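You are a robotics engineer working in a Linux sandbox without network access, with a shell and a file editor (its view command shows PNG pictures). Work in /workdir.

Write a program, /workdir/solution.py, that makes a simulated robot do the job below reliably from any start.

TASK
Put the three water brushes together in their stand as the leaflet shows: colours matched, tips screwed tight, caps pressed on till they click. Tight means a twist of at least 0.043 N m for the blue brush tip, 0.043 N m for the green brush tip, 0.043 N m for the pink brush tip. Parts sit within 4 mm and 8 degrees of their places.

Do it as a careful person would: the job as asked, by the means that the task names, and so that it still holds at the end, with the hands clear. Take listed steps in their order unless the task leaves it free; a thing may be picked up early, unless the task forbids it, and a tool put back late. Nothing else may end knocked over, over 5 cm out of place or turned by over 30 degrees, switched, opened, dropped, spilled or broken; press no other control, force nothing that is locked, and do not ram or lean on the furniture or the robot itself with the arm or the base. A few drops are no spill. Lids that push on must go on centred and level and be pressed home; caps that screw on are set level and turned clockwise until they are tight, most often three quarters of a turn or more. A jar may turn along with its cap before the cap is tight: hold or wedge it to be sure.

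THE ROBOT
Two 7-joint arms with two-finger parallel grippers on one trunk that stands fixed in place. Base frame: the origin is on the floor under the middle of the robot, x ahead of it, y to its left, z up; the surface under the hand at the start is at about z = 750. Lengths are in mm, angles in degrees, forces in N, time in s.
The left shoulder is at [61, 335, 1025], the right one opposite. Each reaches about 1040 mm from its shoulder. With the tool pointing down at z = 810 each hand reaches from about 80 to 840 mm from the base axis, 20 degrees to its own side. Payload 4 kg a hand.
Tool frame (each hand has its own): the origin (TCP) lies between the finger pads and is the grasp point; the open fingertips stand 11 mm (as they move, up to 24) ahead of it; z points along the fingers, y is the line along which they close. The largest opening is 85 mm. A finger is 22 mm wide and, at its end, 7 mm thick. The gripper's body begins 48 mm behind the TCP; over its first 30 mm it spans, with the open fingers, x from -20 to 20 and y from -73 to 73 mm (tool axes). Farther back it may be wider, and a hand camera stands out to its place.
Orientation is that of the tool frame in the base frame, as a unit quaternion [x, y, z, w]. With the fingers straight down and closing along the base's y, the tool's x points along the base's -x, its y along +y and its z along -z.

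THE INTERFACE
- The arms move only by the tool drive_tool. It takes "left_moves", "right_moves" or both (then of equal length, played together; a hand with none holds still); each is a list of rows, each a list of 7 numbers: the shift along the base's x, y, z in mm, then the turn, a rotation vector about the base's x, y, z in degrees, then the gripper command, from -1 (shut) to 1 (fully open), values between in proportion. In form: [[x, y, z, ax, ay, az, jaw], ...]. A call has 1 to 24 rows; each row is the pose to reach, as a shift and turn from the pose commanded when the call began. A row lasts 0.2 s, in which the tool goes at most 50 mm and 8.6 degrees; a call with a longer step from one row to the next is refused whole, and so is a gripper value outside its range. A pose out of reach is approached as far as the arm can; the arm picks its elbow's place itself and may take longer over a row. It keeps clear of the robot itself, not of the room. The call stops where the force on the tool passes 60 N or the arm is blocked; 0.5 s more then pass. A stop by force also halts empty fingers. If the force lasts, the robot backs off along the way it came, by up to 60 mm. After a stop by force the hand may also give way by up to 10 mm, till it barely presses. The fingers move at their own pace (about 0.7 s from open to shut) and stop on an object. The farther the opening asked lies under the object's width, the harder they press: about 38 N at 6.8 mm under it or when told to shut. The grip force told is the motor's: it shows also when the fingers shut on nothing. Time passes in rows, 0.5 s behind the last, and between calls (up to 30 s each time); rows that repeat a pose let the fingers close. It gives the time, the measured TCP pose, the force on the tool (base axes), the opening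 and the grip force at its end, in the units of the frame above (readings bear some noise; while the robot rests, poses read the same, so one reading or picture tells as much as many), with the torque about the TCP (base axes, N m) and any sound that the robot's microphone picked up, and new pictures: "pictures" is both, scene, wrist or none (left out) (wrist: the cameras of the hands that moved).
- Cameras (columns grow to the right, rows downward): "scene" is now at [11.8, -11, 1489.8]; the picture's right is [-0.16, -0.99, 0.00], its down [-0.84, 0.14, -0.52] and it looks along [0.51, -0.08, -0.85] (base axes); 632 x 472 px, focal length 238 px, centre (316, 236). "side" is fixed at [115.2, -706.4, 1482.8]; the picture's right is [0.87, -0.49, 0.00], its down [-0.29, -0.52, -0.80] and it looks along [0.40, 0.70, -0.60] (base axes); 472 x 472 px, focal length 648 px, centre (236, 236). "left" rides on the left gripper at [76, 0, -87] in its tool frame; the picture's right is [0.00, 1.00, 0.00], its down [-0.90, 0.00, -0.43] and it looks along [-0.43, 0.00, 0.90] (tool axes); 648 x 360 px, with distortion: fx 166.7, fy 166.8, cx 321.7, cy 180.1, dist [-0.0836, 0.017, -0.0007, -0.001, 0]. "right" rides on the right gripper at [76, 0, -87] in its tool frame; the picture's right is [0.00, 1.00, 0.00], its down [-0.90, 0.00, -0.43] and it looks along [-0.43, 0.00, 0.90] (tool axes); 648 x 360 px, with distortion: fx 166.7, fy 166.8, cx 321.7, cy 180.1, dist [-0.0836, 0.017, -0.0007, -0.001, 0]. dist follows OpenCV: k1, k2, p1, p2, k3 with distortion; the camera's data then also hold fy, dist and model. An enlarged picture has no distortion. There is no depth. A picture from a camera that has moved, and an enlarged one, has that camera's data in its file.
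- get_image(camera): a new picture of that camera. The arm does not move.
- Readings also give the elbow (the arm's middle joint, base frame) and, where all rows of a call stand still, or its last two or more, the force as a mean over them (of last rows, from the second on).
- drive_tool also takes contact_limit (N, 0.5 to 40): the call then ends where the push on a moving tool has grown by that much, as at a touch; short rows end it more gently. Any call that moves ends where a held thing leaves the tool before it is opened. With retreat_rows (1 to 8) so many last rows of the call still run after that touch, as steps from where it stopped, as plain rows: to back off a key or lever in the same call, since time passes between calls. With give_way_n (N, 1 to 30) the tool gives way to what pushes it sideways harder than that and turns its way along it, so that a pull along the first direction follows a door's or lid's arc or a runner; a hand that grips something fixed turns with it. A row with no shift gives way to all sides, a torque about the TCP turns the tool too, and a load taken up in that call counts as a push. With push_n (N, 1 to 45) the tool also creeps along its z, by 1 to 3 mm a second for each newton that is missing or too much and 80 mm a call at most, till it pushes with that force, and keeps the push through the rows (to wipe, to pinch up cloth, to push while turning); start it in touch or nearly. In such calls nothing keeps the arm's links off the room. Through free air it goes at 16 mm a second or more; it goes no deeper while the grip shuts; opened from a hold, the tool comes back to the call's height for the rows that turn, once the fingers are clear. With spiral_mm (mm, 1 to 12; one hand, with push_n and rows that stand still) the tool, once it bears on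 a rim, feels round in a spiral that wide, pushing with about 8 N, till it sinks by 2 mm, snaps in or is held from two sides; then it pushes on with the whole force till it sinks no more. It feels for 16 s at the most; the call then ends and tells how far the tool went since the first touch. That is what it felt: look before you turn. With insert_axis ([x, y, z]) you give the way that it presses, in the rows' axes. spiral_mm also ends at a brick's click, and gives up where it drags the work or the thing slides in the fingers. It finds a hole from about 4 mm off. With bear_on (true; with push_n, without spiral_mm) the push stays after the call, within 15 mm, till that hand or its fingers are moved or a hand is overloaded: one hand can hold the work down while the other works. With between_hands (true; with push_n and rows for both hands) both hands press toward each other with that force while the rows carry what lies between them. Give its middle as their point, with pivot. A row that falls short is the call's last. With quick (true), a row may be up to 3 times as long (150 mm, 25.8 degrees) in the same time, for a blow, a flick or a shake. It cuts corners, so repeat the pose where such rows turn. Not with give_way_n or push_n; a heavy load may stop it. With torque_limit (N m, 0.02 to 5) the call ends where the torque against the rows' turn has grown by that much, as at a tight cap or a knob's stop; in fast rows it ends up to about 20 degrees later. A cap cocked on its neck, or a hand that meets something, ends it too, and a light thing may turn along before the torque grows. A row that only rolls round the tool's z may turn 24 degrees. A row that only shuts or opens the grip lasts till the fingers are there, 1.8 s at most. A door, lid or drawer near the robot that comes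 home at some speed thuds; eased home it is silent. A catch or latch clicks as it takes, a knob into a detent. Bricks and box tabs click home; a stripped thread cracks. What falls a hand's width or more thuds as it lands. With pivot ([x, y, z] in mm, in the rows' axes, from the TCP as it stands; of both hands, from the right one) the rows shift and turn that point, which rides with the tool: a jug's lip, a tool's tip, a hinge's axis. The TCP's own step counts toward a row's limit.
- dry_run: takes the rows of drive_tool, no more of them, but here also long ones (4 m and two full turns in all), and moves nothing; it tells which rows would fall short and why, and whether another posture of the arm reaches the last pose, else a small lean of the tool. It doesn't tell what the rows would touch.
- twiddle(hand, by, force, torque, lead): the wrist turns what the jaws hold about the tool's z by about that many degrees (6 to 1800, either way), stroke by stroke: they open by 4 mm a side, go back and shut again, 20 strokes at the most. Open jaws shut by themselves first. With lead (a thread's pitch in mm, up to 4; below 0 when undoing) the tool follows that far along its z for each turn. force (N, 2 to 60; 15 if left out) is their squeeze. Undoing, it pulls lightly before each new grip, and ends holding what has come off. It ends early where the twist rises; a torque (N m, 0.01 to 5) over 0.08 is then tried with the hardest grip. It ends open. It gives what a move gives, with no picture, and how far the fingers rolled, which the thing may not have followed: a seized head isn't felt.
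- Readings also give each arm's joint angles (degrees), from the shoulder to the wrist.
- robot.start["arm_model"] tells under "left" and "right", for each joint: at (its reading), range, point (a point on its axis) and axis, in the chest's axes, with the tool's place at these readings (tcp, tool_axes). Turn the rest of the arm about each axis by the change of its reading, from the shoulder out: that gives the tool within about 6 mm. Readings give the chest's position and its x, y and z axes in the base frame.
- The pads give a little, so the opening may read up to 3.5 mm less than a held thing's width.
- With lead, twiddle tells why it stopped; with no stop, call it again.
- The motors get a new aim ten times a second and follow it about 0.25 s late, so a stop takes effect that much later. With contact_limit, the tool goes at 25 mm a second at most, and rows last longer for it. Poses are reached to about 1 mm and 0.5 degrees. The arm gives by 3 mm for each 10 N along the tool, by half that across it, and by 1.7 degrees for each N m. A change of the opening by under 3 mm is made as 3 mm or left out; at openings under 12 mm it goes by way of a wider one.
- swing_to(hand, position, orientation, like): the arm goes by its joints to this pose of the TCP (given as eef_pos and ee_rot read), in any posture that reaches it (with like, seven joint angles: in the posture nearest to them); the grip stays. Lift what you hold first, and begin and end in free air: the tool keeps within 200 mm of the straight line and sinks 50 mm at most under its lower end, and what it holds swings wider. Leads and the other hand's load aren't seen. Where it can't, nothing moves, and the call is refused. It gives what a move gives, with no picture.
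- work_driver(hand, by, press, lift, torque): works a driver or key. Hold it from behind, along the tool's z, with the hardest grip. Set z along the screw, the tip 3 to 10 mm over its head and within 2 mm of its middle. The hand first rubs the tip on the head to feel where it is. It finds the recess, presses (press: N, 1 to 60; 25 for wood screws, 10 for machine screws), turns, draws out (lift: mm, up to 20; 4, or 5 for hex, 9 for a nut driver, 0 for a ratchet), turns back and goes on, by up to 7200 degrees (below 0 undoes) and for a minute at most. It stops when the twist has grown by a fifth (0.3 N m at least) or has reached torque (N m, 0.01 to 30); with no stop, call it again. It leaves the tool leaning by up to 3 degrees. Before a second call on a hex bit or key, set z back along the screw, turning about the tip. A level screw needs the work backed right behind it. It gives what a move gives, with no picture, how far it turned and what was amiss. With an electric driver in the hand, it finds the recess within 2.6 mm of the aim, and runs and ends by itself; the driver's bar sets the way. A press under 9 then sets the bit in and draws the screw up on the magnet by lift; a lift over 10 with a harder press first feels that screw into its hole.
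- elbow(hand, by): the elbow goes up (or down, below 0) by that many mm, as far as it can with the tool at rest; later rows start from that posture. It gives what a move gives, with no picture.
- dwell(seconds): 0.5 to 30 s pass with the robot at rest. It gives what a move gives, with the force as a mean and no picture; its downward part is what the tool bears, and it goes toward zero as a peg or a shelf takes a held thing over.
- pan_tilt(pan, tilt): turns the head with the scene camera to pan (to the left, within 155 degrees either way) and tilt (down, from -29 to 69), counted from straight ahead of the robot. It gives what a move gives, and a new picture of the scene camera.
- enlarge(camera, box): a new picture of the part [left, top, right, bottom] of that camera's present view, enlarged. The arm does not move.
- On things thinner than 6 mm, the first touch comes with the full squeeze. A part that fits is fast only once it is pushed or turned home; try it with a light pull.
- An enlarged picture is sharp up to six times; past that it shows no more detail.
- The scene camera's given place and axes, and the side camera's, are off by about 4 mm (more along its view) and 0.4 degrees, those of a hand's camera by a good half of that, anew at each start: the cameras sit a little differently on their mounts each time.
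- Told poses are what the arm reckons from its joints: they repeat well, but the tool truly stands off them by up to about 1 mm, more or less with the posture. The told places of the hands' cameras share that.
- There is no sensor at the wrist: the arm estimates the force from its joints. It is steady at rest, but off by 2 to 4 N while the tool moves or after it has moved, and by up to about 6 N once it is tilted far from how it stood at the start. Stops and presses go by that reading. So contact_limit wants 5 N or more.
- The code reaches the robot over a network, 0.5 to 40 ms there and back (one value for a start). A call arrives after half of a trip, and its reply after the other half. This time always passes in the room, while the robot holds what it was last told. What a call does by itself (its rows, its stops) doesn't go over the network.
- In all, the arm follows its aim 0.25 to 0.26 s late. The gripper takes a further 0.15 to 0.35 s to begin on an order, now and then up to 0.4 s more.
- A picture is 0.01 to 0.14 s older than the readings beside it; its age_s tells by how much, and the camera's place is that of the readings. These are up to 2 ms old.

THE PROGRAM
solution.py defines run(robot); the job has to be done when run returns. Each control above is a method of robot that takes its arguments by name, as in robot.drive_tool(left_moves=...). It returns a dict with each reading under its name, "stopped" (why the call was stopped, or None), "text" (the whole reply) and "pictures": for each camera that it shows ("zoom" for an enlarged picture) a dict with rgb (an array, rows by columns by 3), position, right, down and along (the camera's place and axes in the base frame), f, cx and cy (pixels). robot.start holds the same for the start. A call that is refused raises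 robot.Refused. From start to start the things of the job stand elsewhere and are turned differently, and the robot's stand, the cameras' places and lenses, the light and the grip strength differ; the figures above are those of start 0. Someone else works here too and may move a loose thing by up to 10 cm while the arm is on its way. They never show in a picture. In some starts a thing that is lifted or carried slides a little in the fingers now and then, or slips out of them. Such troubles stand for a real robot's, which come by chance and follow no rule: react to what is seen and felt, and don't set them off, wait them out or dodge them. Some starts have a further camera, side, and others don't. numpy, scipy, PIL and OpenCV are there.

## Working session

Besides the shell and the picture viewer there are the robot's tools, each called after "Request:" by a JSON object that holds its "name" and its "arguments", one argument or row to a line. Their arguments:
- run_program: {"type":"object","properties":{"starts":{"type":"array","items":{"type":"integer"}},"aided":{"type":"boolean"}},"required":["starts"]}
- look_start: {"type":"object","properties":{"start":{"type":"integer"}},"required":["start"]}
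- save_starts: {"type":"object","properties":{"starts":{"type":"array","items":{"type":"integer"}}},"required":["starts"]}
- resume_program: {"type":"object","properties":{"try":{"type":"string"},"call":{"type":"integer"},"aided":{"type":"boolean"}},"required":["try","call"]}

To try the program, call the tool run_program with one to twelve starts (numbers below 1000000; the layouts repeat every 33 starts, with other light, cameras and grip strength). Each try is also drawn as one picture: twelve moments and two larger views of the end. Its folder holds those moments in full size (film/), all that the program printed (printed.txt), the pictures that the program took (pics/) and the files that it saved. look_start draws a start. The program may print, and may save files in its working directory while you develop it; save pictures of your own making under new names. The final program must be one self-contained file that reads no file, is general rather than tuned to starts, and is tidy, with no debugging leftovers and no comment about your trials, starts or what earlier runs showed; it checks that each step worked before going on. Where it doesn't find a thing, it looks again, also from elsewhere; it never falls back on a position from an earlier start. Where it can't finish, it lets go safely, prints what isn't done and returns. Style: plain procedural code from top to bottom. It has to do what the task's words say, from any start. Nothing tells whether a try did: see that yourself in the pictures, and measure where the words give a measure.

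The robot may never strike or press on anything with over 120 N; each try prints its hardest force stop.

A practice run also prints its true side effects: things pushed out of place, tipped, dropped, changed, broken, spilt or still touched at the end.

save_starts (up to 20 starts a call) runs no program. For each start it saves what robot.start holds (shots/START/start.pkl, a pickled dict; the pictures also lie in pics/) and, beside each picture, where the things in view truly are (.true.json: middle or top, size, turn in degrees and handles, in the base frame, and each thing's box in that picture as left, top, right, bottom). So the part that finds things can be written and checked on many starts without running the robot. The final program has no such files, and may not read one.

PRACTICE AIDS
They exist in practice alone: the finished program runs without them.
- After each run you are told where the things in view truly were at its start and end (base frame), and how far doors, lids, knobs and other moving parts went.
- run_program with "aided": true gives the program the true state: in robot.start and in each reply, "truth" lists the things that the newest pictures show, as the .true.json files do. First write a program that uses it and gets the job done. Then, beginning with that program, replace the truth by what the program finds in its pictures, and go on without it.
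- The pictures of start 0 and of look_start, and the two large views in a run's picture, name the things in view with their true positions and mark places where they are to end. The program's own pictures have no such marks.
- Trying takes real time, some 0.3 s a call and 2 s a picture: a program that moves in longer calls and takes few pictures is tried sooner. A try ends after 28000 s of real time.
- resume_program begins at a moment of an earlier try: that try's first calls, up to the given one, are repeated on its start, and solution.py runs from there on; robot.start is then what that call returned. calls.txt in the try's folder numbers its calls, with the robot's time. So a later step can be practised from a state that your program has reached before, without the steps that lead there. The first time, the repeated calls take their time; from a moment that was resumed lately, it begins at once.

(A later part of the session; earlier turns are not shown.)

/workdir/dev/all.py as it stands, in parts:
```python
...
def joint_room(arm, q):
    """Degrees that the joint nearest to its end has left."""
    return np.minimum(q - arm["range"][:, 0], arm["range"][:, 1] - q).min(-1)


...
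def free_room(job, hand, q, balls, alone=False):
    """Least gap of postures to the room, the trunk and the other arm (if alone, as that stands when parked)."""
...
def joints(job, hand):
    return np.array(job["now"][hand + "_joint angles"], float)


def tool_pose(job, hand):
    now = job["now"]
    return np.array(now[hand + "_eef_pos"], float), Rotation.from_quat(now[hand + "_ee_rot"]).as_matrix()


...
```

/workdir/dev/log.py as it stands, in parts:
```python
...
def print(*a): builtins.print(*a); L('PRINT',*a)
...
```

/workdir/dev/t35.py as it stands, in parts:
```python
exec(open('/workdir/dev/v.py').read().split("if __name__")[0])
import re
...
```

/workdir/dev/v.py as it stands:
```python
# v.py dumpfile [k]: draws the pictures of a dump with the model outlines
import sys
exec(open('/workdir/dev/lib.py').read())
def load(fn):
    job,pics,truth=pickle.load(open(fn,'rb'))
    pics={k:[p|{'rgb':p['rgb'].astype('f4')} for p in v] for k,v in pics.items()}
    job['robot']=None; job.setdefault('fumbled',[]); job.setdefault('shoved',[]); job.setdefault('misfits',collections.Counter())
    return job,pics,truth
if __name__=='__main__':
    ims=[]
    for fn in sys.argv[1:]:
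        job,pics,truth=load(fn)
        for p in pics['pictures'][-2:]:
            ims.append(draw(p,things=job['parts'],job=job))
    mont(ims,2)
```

View /workdir/dev/o2.png

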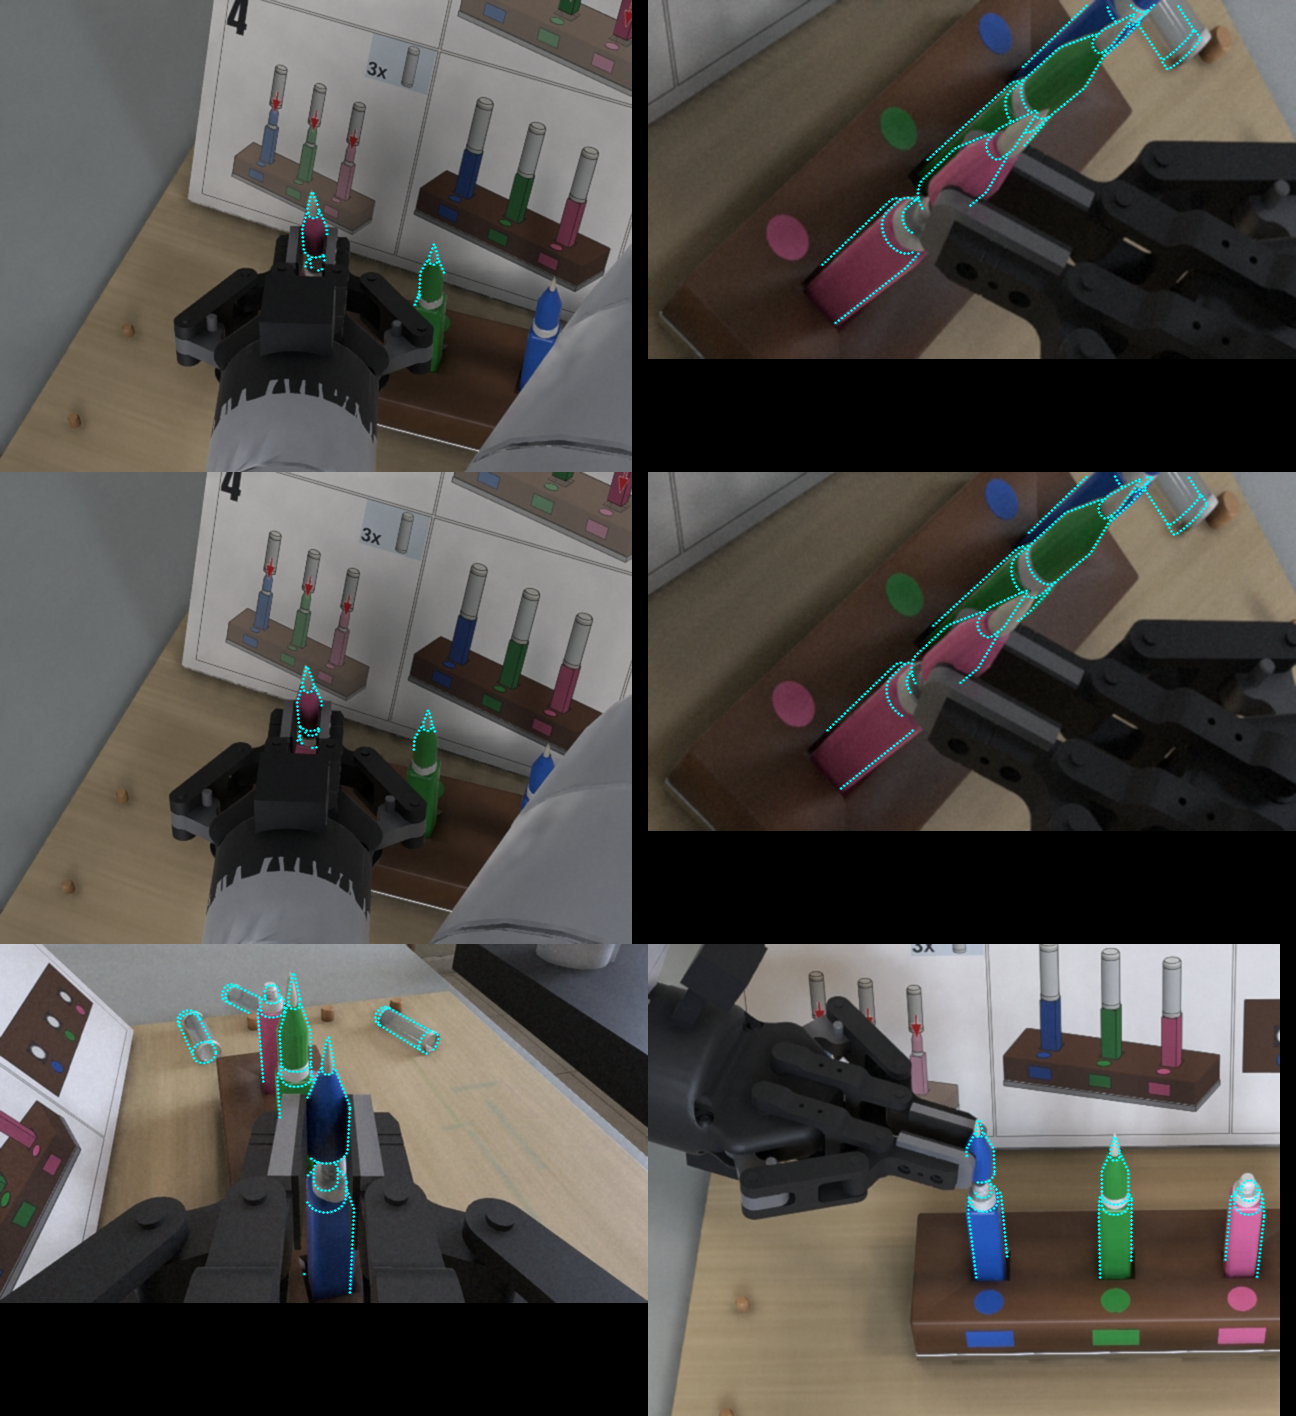

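```bash
cd /workdir && cat > dev/t36.py <<'E'
exec(open('/workdir/dev/v.py').read().split("if __name__")[0])
for fn in ['037_start69/0255_fail','037_start69/0319_watch','037_start69/0323_watch','037_start69/0328_watch','037_start69/0329_fail']:
    job,pics,truth=load('runs/'+fn+'.pkl'); h='right'; arm=job['arm'][h]
    print(fn,joints(job,h),'room',joint_room(arm,joints(job,h)),tool_pose(job,h)[0],job['aim'][h][0],'free',free_room(job,h,joints(job,h),np.array([[0,0,-255,42.]])),job['now']['text'][:150].replace('\n','|'))
print(arm['range'].T); print(truth[0])
E
python3 dev/t36.py; grep -h "board z" runs/03[147]*/log.txt | sed 's/.*board z //' | cut -c1-40 | tr '\n' ';'
```

```text
037_start69/0255_fail [ 58.3  91.2 -93.1  81.4 125.5 117.3  58.9] room -0.29999999999999716 [250.6 256.8 809.1] [250.64 257.02 809.1 ] free [-17.13] time_s: 540.1|left_eef_pos: [230.0, 560.1, 1080.0]|left_ee_rot: [-0.706, 0.708, -0.001, 0.0]|left_force: [-0.9, -2.9, -0.5]|left_torque: [0.52, 0.04, 
037_start69/0319_watch [ 79.6  56.2   0.8 103.  113.8  63.2  17.7] room 42.0 [424.4 226.1 877.2] [423.81 225.39 877.2 ] free [52.94] time_s: 618.8|left_eef_pos: [384.5, 392.6, 992.3]|left_ee_rot: [0.891, -0.301, 0.111, 0.322]|left_force: [-0.4, -2.4, 2.0]|left_torque: [0.33, 0.11, 0
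037_start69/0323_watch [ 79.2  54.8   0.6 103.  113.   62.   19.9] room 42.0 [426.  226.1 883.8] [425.69 225.69 884.06] free [53.87] time_s: 619.9|left_eef_pos: [384.5, 392.6, 992.3]|left_ee_rot: [0.891, -0.301, 0.111, 0.322]|left_force: [-0.5, -2.3, 2.0]|left_torque: [0.32, 0.08, 0
037_start69/0328_watch [ 79.7  56.4   0.8 102.5 113.4  63.4  18.4] room 42.5 [425.1 227.5 877. ] [424.49 226.78 877.  ] free [52.57] time_s: 623.3|left_eef_pos: [384.4, 392.5, 992.4]|left_ee_rot: [0.89, -0.302, 0.111, 0.323]|left_force: [-0.6, -2.3, 2.0]|left_torque: [0.31, 0.09, 0.
037_start69/0329_fail [ 79.4  55.9   0.7 102.5 113.   62.4  19.6] room 42.5 [426.7 226.4 877.1] [424.69 226.71 877.71] free [53.8] time_s: 624.4|left_eef_pos: [384.5, 392.6, 992.3]|left_ee_rot: [0.891, -0.301, 0.111, 0.322]|left_force: [-0.5, -2.3, 1.9]|left_torque: [0.3, 0.09, 0.
[[-175. -126. -175.    2. -175. -117. -175.]
 [ 175.  126.  175.  145.  175.  117.  175.]]
{'name': 'water brush stand', 'centre': [450.0, 167.0, 780.0], 'size': [210.0, 72.0, 36.0], 'yaw': 95.0, 'tilt': 0, 'foot_top_z': [762.0, 798.0]}
762.0 err[ 1.3 -1.2  0.2] tilt 0/0;761.4 err[-0.4  0.2 -0.7] tilt 0/0;761.4 err[ 2.  -1.   0.1] tilt 0/0;760.7 err[ 3.6 -0.4 -1.6] tilt 0/0;761.7 err[-0.1  0.6 -0.3] tilt 0/0;761.3 err[ 1.   0.1 -0.5] tilt 0/0;761.6 err[-0.4  1.3 -0.5] tilt 0/0;761.8 err[-0.9 -0.8 -0.3] tilt 0/0;761.4 err[-1.6 -0.3 -0.5] tilt 0/0;761.3 err[ 0.2  1.2 -0.6] tilt 0/0;761.3 err[-0.5  1.  -0.7] tilt 0/0;762.7 err[-0.6 -1.5 -0.3] tilt 0/0;760.9 err[ 2.6  0.3 -1.2] tilt 0/0;761.7 err[-0.3 -0.  -0.2] tilt 0/0;761.3 err[-1.2 -0.3 -0.5] tilt 0/0;761.6 err[2.7 1.5 1.2] tilt 0/0;761.5 err[ 0.9 -0.5 -0.7] tilt 0/0;761.5 err[-1.2 -1.  -0.5] tilt 0/0;761.3 err[-1.7  0.1 -0.6] tilt 0/0;761.8 err[-0.7 -1.7  0.2] tilt 0/0;761.6 err[-2.9  0.5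 -0.2] tilt 0/0;761.9 err[ 1.   1.  -0.2] tilt 0/0;764.1 err[1.6 2.3 0.1] tilt 0/0;761.9 err[-1.9 -0.9 -0.3] tilt 0/0;761.5 err[ 0.4 -0.8  0.4] tilt 0/0;761.9 err[ 1.7  1.8 -0.2] tilt 0/0;763.4 err[ 0.1  0.9 -0.5] tilt 0/0;761.8 err[-0.8  0.2  0.4] tilt 0/0;760.8 err[-0.8  1.2 -1.1] tilt 0/0;761.6 err[ 1.2 -1.4 -0.6] tilt 0/0;761.5 err[ 1.   0.6 -0.4] tilt 0/0;761.2 err[ 0.1  0.6 -0.9] tilt 0/0;762.5 err[0.7 1.6 0.6] tilt 0/0;761.6 err[ 0.4 -0.5 -0.2] tilt 0/0;
```

```bash
cd /workdir && wc -l dev/src/*.py && cat dev/build.sh
```

```text
   117 dev/src/10_head.py
   160 dev/src/15_things.py
   171 dev/src/20_arms.py
   183 dev/src/30_move.py
   327 dev/src/40_see.py
   198 dev/src/50_find.py
   241 dev/src/60_survey.py
   289 dev/src/70_plan.py
   401 dev/src/80_work.py
   128 dev/src/90_main.py
  2215 total
#!/bin/bash
# build.sh [extra files]: concatenates dev/src/*.py (+ extra) into solution.py
cd /workdir; cat dev/src/*.py "$@" > solution.py; python3 -m py_compile solution.py
```

```bash
cd /workdir && cat dev/src/10_head.py dev/src/15_things.py dev/src/20_arms.py
```

```text
"""Puts three water brushes together in their stand: barrels, then tips, then caps.

Lengths are in mm, angles in degrees, places in the base frame unless a name says otherwise.
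A part's own frame has its origin in its lower end and its z toward its upper end.
"""
import collections
import contextlib
import functools
import itertools

import cv2
import numpy as np
from scipy.spatial import ConvexHull
from scipy.spatial.transform import Rotation

HANDS = ("left", "right")
OTHER = {"left": "right", "right": "left"}
SIDE = {"left": 1, "right": -1}
KINDS = ("barrel", "tip", "cap")
COLOURS = ("blue", "green", "pink")
EX, EY, UP = np.eye(3)

# The gripper.
FULL_OPENING = 85.2
FINGER_END = 24.4
HAND_CAMERA = np.array([76.0, 0.0, -87.0])


class Setback(Exception):
    """A step did not work; the message says what was seen or felt."""


# ---------------------------------------------------------------- geometry

def unit(v):
    v = np.asarray(v, float)
    return v / np.linalg.norm(v, axis=-1, keepdims=True)


def norm(v):
    return np.linalg.norm(v, axis=-1)


def heading(degrees):
    a = np.radians(degrees)
    return np.stack([np.cos(a), np.sin(a), 0.0 * a], -1)


def bearing(v):
    return np.degrees(np.arctan2(v[..., 1], v[..., 0]))


def combinations(*choices):
    """One array for each list of choices; together they hold every combination."""
    return np.array(list(itertools.product(*choices)), float).T


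def angle_between(a, b):
    return np.degrees(np.arccos(np.clip(np.sum(unit(a) * unit(b), -1), -1, 1)))


def turn(axis, degrees):
    """Rotation matrices about one axis."""
    x, y, z = unit(axis)
    k = np.array([[0, -z, y], [z, 0, -x], [-y, x, 0]])
    a = np.radians(np.asarray(degrees, float))[..., None, None]
    return np.eye(3) + np.sin(a) * k + (1 - np.cos(a)) * (k @ k)


def rotvec(R):
    return Rotation.from_matrix(R).as_rotvec(degrees=True)


def from_rotvec(v):
    return Rotation.from_rotvec(v, degrees=True).as_matrix()


def frame(z, x):
    """Axes with the given z, and x as near to the given one as can be."""
    z = unit(z)
    x = unit(x - z * np.sum(x * z, -1, keepdims=True))
    return np.stack([x, np.cross(z, x), z], -1)


def upright(axis):
    """The least rotation that makes this axis point up."""
    k = np.cross(axis, UP)
    return turn(k, angle_between(axis, UP)) if norm(k) > 1e-9 else np.eye(3)


def box(p, R, half):
    return {"p": np.asarray(p, float), "R": R, "half": np.asarray(half, float)}


def rod(p, R, radius, low, high):
    """A cylinder round the z of frame (p, R), from height low to height high."""
    return box(p + R[:, 2] * (low + high) / 2, R, [radius, (high - low) / 2])


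def distance(points, solid):
    """Signed distance of points from a box or a rod."""
    d = np.abs((points - solid["p"]) @ solid["R"])
    if len(solid["half"]) == 2:
        d = np.stack([np.hypot(d[..., 0], d[..., 1]), d[..., 2]], -1)
    d = d - solid["half"]
    return norm(np.maximum(d, 0)) + np.minimum(d.max(-1), 0)


def clearance(centres, radii, solids):
    """Least gap between each set of balls and the solids; gaps over 80 mm count as 80."""
    gap = np.full(centres.shape[:-2], 80.0)
    if centres.size:
        low, high = centres.reshape(-1, 3).min(0), centres.reshape(-1, 3).max(0)
        for solid in solids:
            if norm(np.clip(solid["p"], low, high) - solid["p"]) < norm(solid["half"]) + np.max(radii) + 80:
                gap = np.minimum(gap, (distance(centres, solid) - radii).min(-1))
    return gap


# ---------------------------------------------------------------- the things of the set
# The board's frame lies in the middle of its front edge, with x toward the leaflet.
# The stand's frame lies in its middle socket's mouth, with x away from the dots and y toward blue.
# SEATS are the heights over a barrel's lower end at which parts rest before they are screwed or pressed.

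BOARD_WIDTH, BOARD_DEPTH, BOARD_THICKNESS = 460.0, 520.0, 12.0
TABLE_HEIGHT, TABLE_RIM = 750.0, 30.0
PEGS = [(x, y, radius) for x in (75.0, 145.0, 215.0) for y, radius in ((200.0, 3.5), (-200.0, 6.5))]
PEG_HEIGHT = 12.0
LEAFLET_FOOT, LEAFLET_WIDTH, LEAFLET_LENGTH, LEAFLET_LEAN = 320.0, 420.0, 324.0, 35.0
STAND_HALF = np.array([36.0, 105.0, 18.0])
SOCKETS = {"blue": 65 * EY, "green": 0 * EY, "pink": -65 * EY}
DOT_OFFSET, SOCKET_DEPTH = -23 * EX, 30.0
LENGTHS = {"barrel": 99.0, "cap": 61.0, "blue": 39.0, "green": 43.0, "pink": 46.0}
SEATS = {"barrel": 0.0, "tip": 95.0, "cap": 87.0}
THREAD_TRAVEL = 3.0
TUFTS = {"blue": 1.6, "green": 2.3, "pink": 2.9}
BODY_MIDDLES = {"barrel": 42.0, "tip": 12.5, "cap": 30.5}
WIDTHS = {"barrel": 16.0, "tip": 13.0, "cap": 18.8}


def length(part):
    return LENGTHS[part["colour"] if part["kind"] == "tip" else part["kind"]]


def middle(part):
    return part["p"] + part["R"][:, 2] * length(part) / 2


def piece(points, paint):
    """A convex piece of a thing; the paint says how its outline is told from what lies behind."""
    hull = ConvexHull(points)
    centre = points.mean(0)
    return {"points": points[hull.vertices], "planes": np.unique(hull.equations.round(5), axis=0), "paint": paint,
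            "centre": centre, "reach": norm(points - centre).max()}


def lathe(profile, paint, at=(0, 0, 0)):
    """A round piece from (height, radius) pairs."""
    ring = heading(np.arange(0, 360, 12))
    return piece(np.concatenate([radius * ring + height * UP for height, radius in profile]) + at, paint)


def corners(low, high):
    return np.array([[x, y, z] for x in (low[0], high[0]) for y in (low[1], high[1]) for z in (low[2], high[2])], float)


def block(low, high, paint, rounding=0.0):
    ball = unit([[x, y, z] for x in range(-2, 3) for y in range(-2, 3) for z in range(-2, 3) if 2 in np.abs([x, y, z])])
    inner = corners(np.add(low, rounding), np.subtract(high, rounding))
    return piece((inner[:, None] + rounding * ball).reshape(-1, 3), paint)


@functools.cache
def shape(kind, colour):
    """The pieces of a thing, in its own frame."""
    if kind == "barrel":
        return [block([-8, -8, 0], [8, 8, 84], colour, 2.5), lathe([(84, 6.7), (90.4, 6.7), (91.2, 6.0)], "white"),
                lathe([(91.2, 3.85), (96.7, 3.85), (99.2, 2.8)], "white")]
    if kind == "tip":
        end, tuft = LENGTHS[colour], TUFTS[colour]
        return [lathe([(0, 6.5), (16, 6.5), (28, tuft + 0.7)], colour),
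                lathe([(28, 0.9 * tuft), (28 + 0.25 * (end - 28), tuft), (end - 0.5, 0.25)], "white")]
    if kind == "cap":
        return [lathe([(0, 9.4), (5, 9.4)], "white"), lathe([(5, 9.0), (55, 9.0)], "clear"),
                lathe([(55, 9.0), (58.5, 9.0), (61, 7.0)], "white")]
    if kind == "stand":
        dots = [lathe([(0, 8), (0.1, 8)], name, SOCKETS[name] + DOT_OFFSET) for name in COLOURS]
        return dots + [block(STAND_HALF * [-1, -1, -2], STAND_HALF * [1, 1, 0], "brown")]
    if kind == "board":
        sheet = corners([0, -LEAFLET_WIDTH / 2, 0], [4, LEAFLET_WIDTH / 2, LEAFLET_LENGTH]) @ turn(EY, LEAFLET_LEAN).T
        pegs = [lathe([(0, radius), (PEG_HEIGHT, radius)], "brown", (x, y, 0)) for x, y, radius in PEGS]
        return [block([0, -BOARD_WIDTH / 2, -BOARD_THICKNESS], [BOARD_DEPTH, BOARD_WIDTH / 2, 0], "wood"),
                piece(sheet + LEAFLET_FOOT * EX, None)] + pegs
    y, end = FULL_OPENING / 2 + 0.3, finger_end(FULL_OPENING)
    arc = np.radians(np.arange(0, 91, 15))
    rim = np.c_[6 + 5 * np.cos(arc), 0 * arc, end - 5 + 5 * np.sin(arc)]
    pad = np.concatenate([rim, rim * [-1, 1, 1], [[11, 0, end - 37.5], [-11, 0, end - 37.5]]])
    pad = np.concatenate([pad + y * EY, pad + (y + 1.5) * EY])
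    return [piece(pad, "dark"), piece(pad * [1, -1, 1], "dark")]


def thing(kind, p, R, colour=None, state="loose", brush=None):
    """A part's state is loose, held, set (on a brush, named by its colour) or done."""
    return {"kind": kind, "colour": colour, "p": np.asarray(p, float), "R": R, "state": state, "brush": brush}


def in_stand(job, brush=None):
    return [part for part in job["parts"] if part["brush"] and brush in (None, part["brush"])]


def placed(job, kind, brush):
    return next((part for part in in_stand(job, brush) if part["kind"] == kind), None)


def loose(job):
    return [part for part in job["parts"] if part["state"] == "loose"]


def all_but(job, parts):
    return [part for part in job["parts"] if not any(part is other for other in parts)]


def upper_end(part):
    return part["p"] + part["R"][:, 2] * length(part)


def axis_points(part, count=8):
    return part["p"] + np.linspace(0, length(part), count)[:, None] * part["R"][:, 2]


def name_of(part):
    return " ".join(word for word in (part["colour"], part["kind"]) if word)


def part_solids(part):
    p, R = part["p"], part["R"]
    if part["kind"] == "barrel":
        return [box(p + 42 * R[:, 2], R, [8, 8, 42]), rod(p, R, 6.5, 84, 91), rod(p, R, 4, 91, 99)]
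    if part["kind"] == "tip":
        return [rod(p, R, 6.5, 0, 19), rod(p, R, 5, 19, 28), rod(p, R, 2.5, 28, length(part))]
    return [rod(p, R, 9.3, 0, length(part))]


def leaflet_solid(job):
    """The leaflet and the easel behind it."""
    board = job["board"]
    R = board["R"] @ turn(EY, LEAFLET_LEAN)
    half = np.array([75, LEAFLET_WIDTH / 2 + 3, LEAFLET_LENGTH / 2 + 3])
    return box(board["p"] + LEAFLET_FOOT * board["R"][:, 0] + R @ [half[0] - 4, 0, half[2]], R, half)


def floor_solids(job):
    """The table and the board, on which things lie."""
    solids = [box([0, 0, job["table_z"] - 500], np.eye(3), [3000, 3000, 500])]
    board = job["board"]
    if board is not None:
        half = np.array([BOARD_DEPTH, BOARD_WIDTH, BOARD_THICKNESS]) / 2
        solids.append(box(board["p"] + board["R"] @ (half * [1, 0, -1]), board["R"], half))
    return solids


def standing_solids(job, without=None):
    """All that stands or lies on the table and the board, but for what is held and the part named."""
    board, stand, solids = job["board"], job["stand"], []
    if board is not None:
        solids += [rod(board["p"] + board["R"] @ [x, y, 0], board["R"], radius, 0, PEG_HEIGHT) for x, y, radius in PEGS]
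        solids.append(leaflet_solid(job))
    if stand is not None:
        solids.append(box(stand["p"] - STAND_HALF[2] * UP, stand["R"], STAND_HALF))
    for part in job["parts"]:
        if part is not without and part["state"] != "held":
            solids += part_solids(part)
    return solids


def room_solids(job, without=None):
    return floor_solids(job) + standing_solids(job, without)


# ---------------------------------------------------------------- the arms' kinematics

def learn_arm(start, hand):
    """The arm's joints and tool as they stand with all joint angles at zero."""
    model = start["arm_model"][hand]
    points = np.array(list(model["point"]) + [model["tcp"]], float)
    axes = np.array(model["axis"], float)
    tool = np.array(model["tool_axes"], float).T
    for i in range(7):
        R = turn(axes[i], -model["at"][i])
        points[i + 1:] = (points[i + 1:] - points[i]) @ R.T + points[i]
        axes[i + 1:] = axes[i + 1:] @ R.T
        tool = R @ tool
    return {"points": points + start["chest position"], "axes": np.round(axes), "tool": np.round(tool),
            "range": np.array(model["range"], float)}


def chain(arm, q):
    """For rows of joint angles: the joints' places (the last is the TCP), their axes, the tool's axes."""
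    q = np.atleast_2d(q)
    R = np.broadcast_to(np.eye(3), (len(q), 3, 3))
    places, axes = [np.broadcast_to(arm["points"][0], (len(q), 3))], []
    for i in range(7):
        axes.append(R @ arm["axes"][i])
        R = R @ turn(arm["axes"][i], q[:, i])
        places.append(places[-1] + R @ (arm["points"][i + 1] - arm["points"][i]))
    return np.stack(places, 1), np.stack(axes, 1), R @ arm["tool"]


def follow(arm, q, p, R, steps=5):
    """Moves postures by the least joint motion till the tool is at (p, R); also tells which get there."""
    q = np.array(np.atleast_2d(q), float)
    for _ in range(steps):
        places, axes, tool = chain(arm, q)
        miss = np.c_[(p - places[:, 7]) / 300, np.radians(rotvec(R @ tool.transpose(0, 2, 1)))]
        J = np.concatenate([np.cross(axes, places[:, 7:] - places[:, :7]) / 300, axes], 2)
        step = J @ np.linalg.solve(J.transpose(0, 2, 1) @ J + 1e-4 * np.eye(6), miss[..., None])
        q += np.degrees(np.clip(step[..., 0], -0.4, 0.4))
    return q, (norm(miss) < 0.004) & (joint_room(arm, q) > 2)


def joint_room(arm, q):
    """Degrees that the joint nearest to its end has left."""
    return np.minimum(q - arm["range"][:, 0], arm["range"][:, 1] - q).min(-1)


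def postures(arm, p, R, swivels=(-55, -35, -17, 0, 17, 35, 55)):
    """Elbow-up postures for many tool poses: (which pose, joint angles)."""
    p, R = np.reshape(p, (-1, 3)), np.reshape(R, (-1, 3, 3))
    heights = arm["points"][[1, 3, 5, 7], 2]
    upper, fore, hand = np.diff(heights)
    wrist = p - hand * R[:, :, 2] - np.r_[arm["points"][0, :2], heights[0]]
    which = np.repeat(np.flatnonzero((norm(wrist) < upper + fore - 4) & (norm(wrist) > 250)), len(swivels))
    swivel = np.radians(np.resize(swivels, len(which)))[:, None]
    wrist, span = wrist[which], norm(wrist[which])[:, None]
    axes = frame(wrist, UP + 0.01 * EX)
    along = (upper ** 2 - fore ** 2 + span ** 2) / (2 * span)
    out = np.cos(swivel) * axes[:, :, 0] + np.sin(swivel) * axes[:, :, 1]
    elbow = along * axes[:, :, 2] + np.sqrt(upper ** 2 - along ** 2) * out
    found = []
    for shoulder in (1, -1):
        q1, q2 = bearing(shoulder * elbow), shoulder * angle_between(elbow, UP)
        R2 = turn(UP, q1) @ turn(EY, q2)
        forearm = np.einsum("nji,nj->ni", R2, wrist - elbow)
        q3, q4 = bearing(forearm), angle_between(forearm, UP)
        rest = (R2 @ turn(UP, q3) @ turn(EY, q4)).transpose(0, 2, 1) @ R[which] @ arm["tool"].T
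        for bend in (1, -1):
            q5, q6 = bearing(bend * rest[:, :, 2]), bend * angle_between(rest[:, :, 2], UP)
            q7 = bearing(bend * rest[:, 2] * [-1, 1, 1])
            found.append(np.c_[q1, q2, q3, q4, q5, q6, q7] * arm["axes"].sum(1))
    which, q = np.tile(which, 4), np.concatenate(found)
    keep = joint_room(arm, q) > 4
    if not keep.any():
        return which[keep], q[keep]
    which = which[keep]
    q, reached = follow(arm, q[keep], p[which], R[which], 4)
    return which[reached], q[reached]


def awkwardness(arm, q):
    """Cost of postures near a joint's end, with a straight wrist or elbow, or with the elbow swung low."""
    q = np.atleast_2d(q)
    return (4 * np.maximum(22 - joint_room(arm, q), 0) + 3 * np.maximum(25 - np.abs(q[:, 5]), 0)
            + 2 * np.maximum(35 - q[:, 3], 0) + 0.5 * np.maximum(np.abs(q[:, 1]) - 55, 0)
            + 1.5 * np.maximum(12 - np.abs(q[:, 1]), 0) + 0.15 * np.abs(q[:, 0]) + 0.1 * np.abs(q[:, 4]))


def joint_travel(q0, q1):
    d = np.abs(q1 - q0) * [1.3, 1.3, 1.2, 1.2, 1.0, 1.0, 0.8]
    return 0.6 * d.max(-1) + 0.4 * norm(d)


def effort(q0, q1):
    """Cost of a swing; the arm may refuse one in which the wrist bends over to its other side."""
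    return joint_travel(q0, q1) + 80 * (q0[..., 5] * q1[..., 5] < 0)


# ---------------------------------------------------------------- the robot's outline

def finger_end(opening):
    """How far the fingertips stand ahead of the TCP."""
    return FINGER_END - 57 + np.sqrt(57 ** 2 - (opening / 2 - 6.4) ** 2)


def hand_balls(opening, fine=False):
    """Balls (x, y, z, radius; tool frame) that cover the hand; fine ones follow the fingers closely."""
    y, z = opening / 2, finger_end(opening)
    if fine:
        finger = [(x, y + 3.5, z - back, 3.5) for x in (-8, -3, 3, 8) for back in (3.2, 8, 14, 20, 27, 34)]
        finger += [(x, y + out, z - 0.2, 0.2) for x in (-10.8, -4, 4, 10.8) for out in (0.2, 6.8)]
        finger += [(x, y + 9.5 + 0.3 * back, z - 9.5 - back, 3.5) for x in (-4.5, 4.5) for back in (0, 5, 10, 16, 22)]
        finger += [(x, y + out, z - back, 9) for x in (-5, 5) for out, back in ((8, 42), (18, 42), (27, 47))]
        finger += [(x, y + 7 + share * (6 - y), z - 44 - 57 * share, 7) for x in (-10, 0, 10) for share in (0.15, 0.3, 0.45)]
        finger += [(x, 0.6 * y + 37, z - 64, 12) for x in (-3, 3)] + [(x, 14, -62, 15) for x in (-6, 6)]
    else:
        finger = [(0, y + 4, z - 10, 13), (0, y + 7, z - 27, 14), (0, y + 19, z - 47, 19), (0, 0.6 * y + 35, z - 66, 18),
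                  (0, 0.7 * y + 9, z - 60, 19), (0, 16, -68, 25)]
    finger = np.array(finger + [(0, 0.25 * y + 50, z - 90, 16), (0, 22, -85, 24), (58, 28, -151, 28)], float)
    body = [(0, 0, -back, 42) for back in (122, 150, 185, 220, 255)]
    body += [(-42, 0, -92, 19), (-42, 0, -110, 19), (80, 0, -97, 22), (52, 0, -113, 13), (58, 0, -151, 28)]
    return np.concatenate([finger, finger * [1, -1, 1, 1], body])


def arm_balls(arm, q, tool_balls):
    """Centres and radii of balls that cover the arm and what is fixed to its tool."""
    places, _, R = chain(arm, q)
    links = [places[:, 1] + t * (places[:, 3] - places[:, 1]) for t in np.linspace(0.3, 1, 5)]
    links += [places[:, 3] + t * (places[:, 5] - places[:, 3]) for t in np.linspace(0.2, 1, 5)]
    tool = places[:, 7:] + tool_balls[:, :3] @ R.transpose(0, 2, 1)
    return np.concatenate([np.stack(links, 1), tool], 1), np.r_[[56] * 5, [50] * 4, 58, tool_balls[:, 3]]


def ball_gap(centres, radii, other_centres, other_radii):
    """Least gap between each set of balls and one other set."""
    square = (centres ** 2).sum(-1)[..., None] + (other_centres ** 2).sum(-1) - 2 * centres @ other_centres.T
    return (np.sqrt(np.maximum(square, 0)) - radii[:, None] - other_radii).min((-1, -2))


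def trunk_solids(job):
    """The mast, the head and the arms' feet."""
    solids = [rod(np.array([-40.0, 0, 0]), np.eye(3), 45, 700, 1450), rod(np.zeros(3), np.eye(3), 110, 1420, 1580)]
    for hand in HANDS:
        shoulder = job["arm"][hand]["points"][1]
        solids.append(rod(shoulder, np.eye(3), 55, -300, 50))
    return solids


def tool_balls(job, hand):
    """The hand as it is now, with what it holds."""
    balls = hand_balls(job["now"][hand + "_width"])
    part = job["held"].get(hand)
    if part is not None:
        heights = np.linspace(6, length(part) - 6, 5)[:, None]
        balls = np.r_[balls, np.c_[part["grip_p"] + heights * part["grip_R"][:, 2], np.full(5, 11.0)]]
    return balls


def free_room(job, hand, q, balls, alone=False):
    """Least gap of postures to the room, the trunk and the other arm (if alone, as that stands when parked)."""
    other = OTHER[hand]
    other_q = job["parked"][other] if alone else joints(job, other)
    other_centres, other_radii = arm_balls(job["arm"][other], other_q, tool_balls(job, other))
    centres, radii = arm_balls(job["arm"][hand], q, balls)
    gap = np.minimum(clearance(centres[:, 9:], radii[9:], room_solids(job)),
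                     clearance(centres[:, 4:], radii[4:], trunk_solids(job)) - 15)
    gap = np.minimum(gap, (centres[:, :9, 2] - radii[:9]).min(1) - job["table_z"] - 60)
    if job["board"] is not None:
        gap = np.minimum(gap, clearance(centres[:, :9], radii[:9], [leaflet_solid(job)]))
    return np.minimum(gap, ball_gap(centres, radii, other_centres[0], other_radii) - 20)
```

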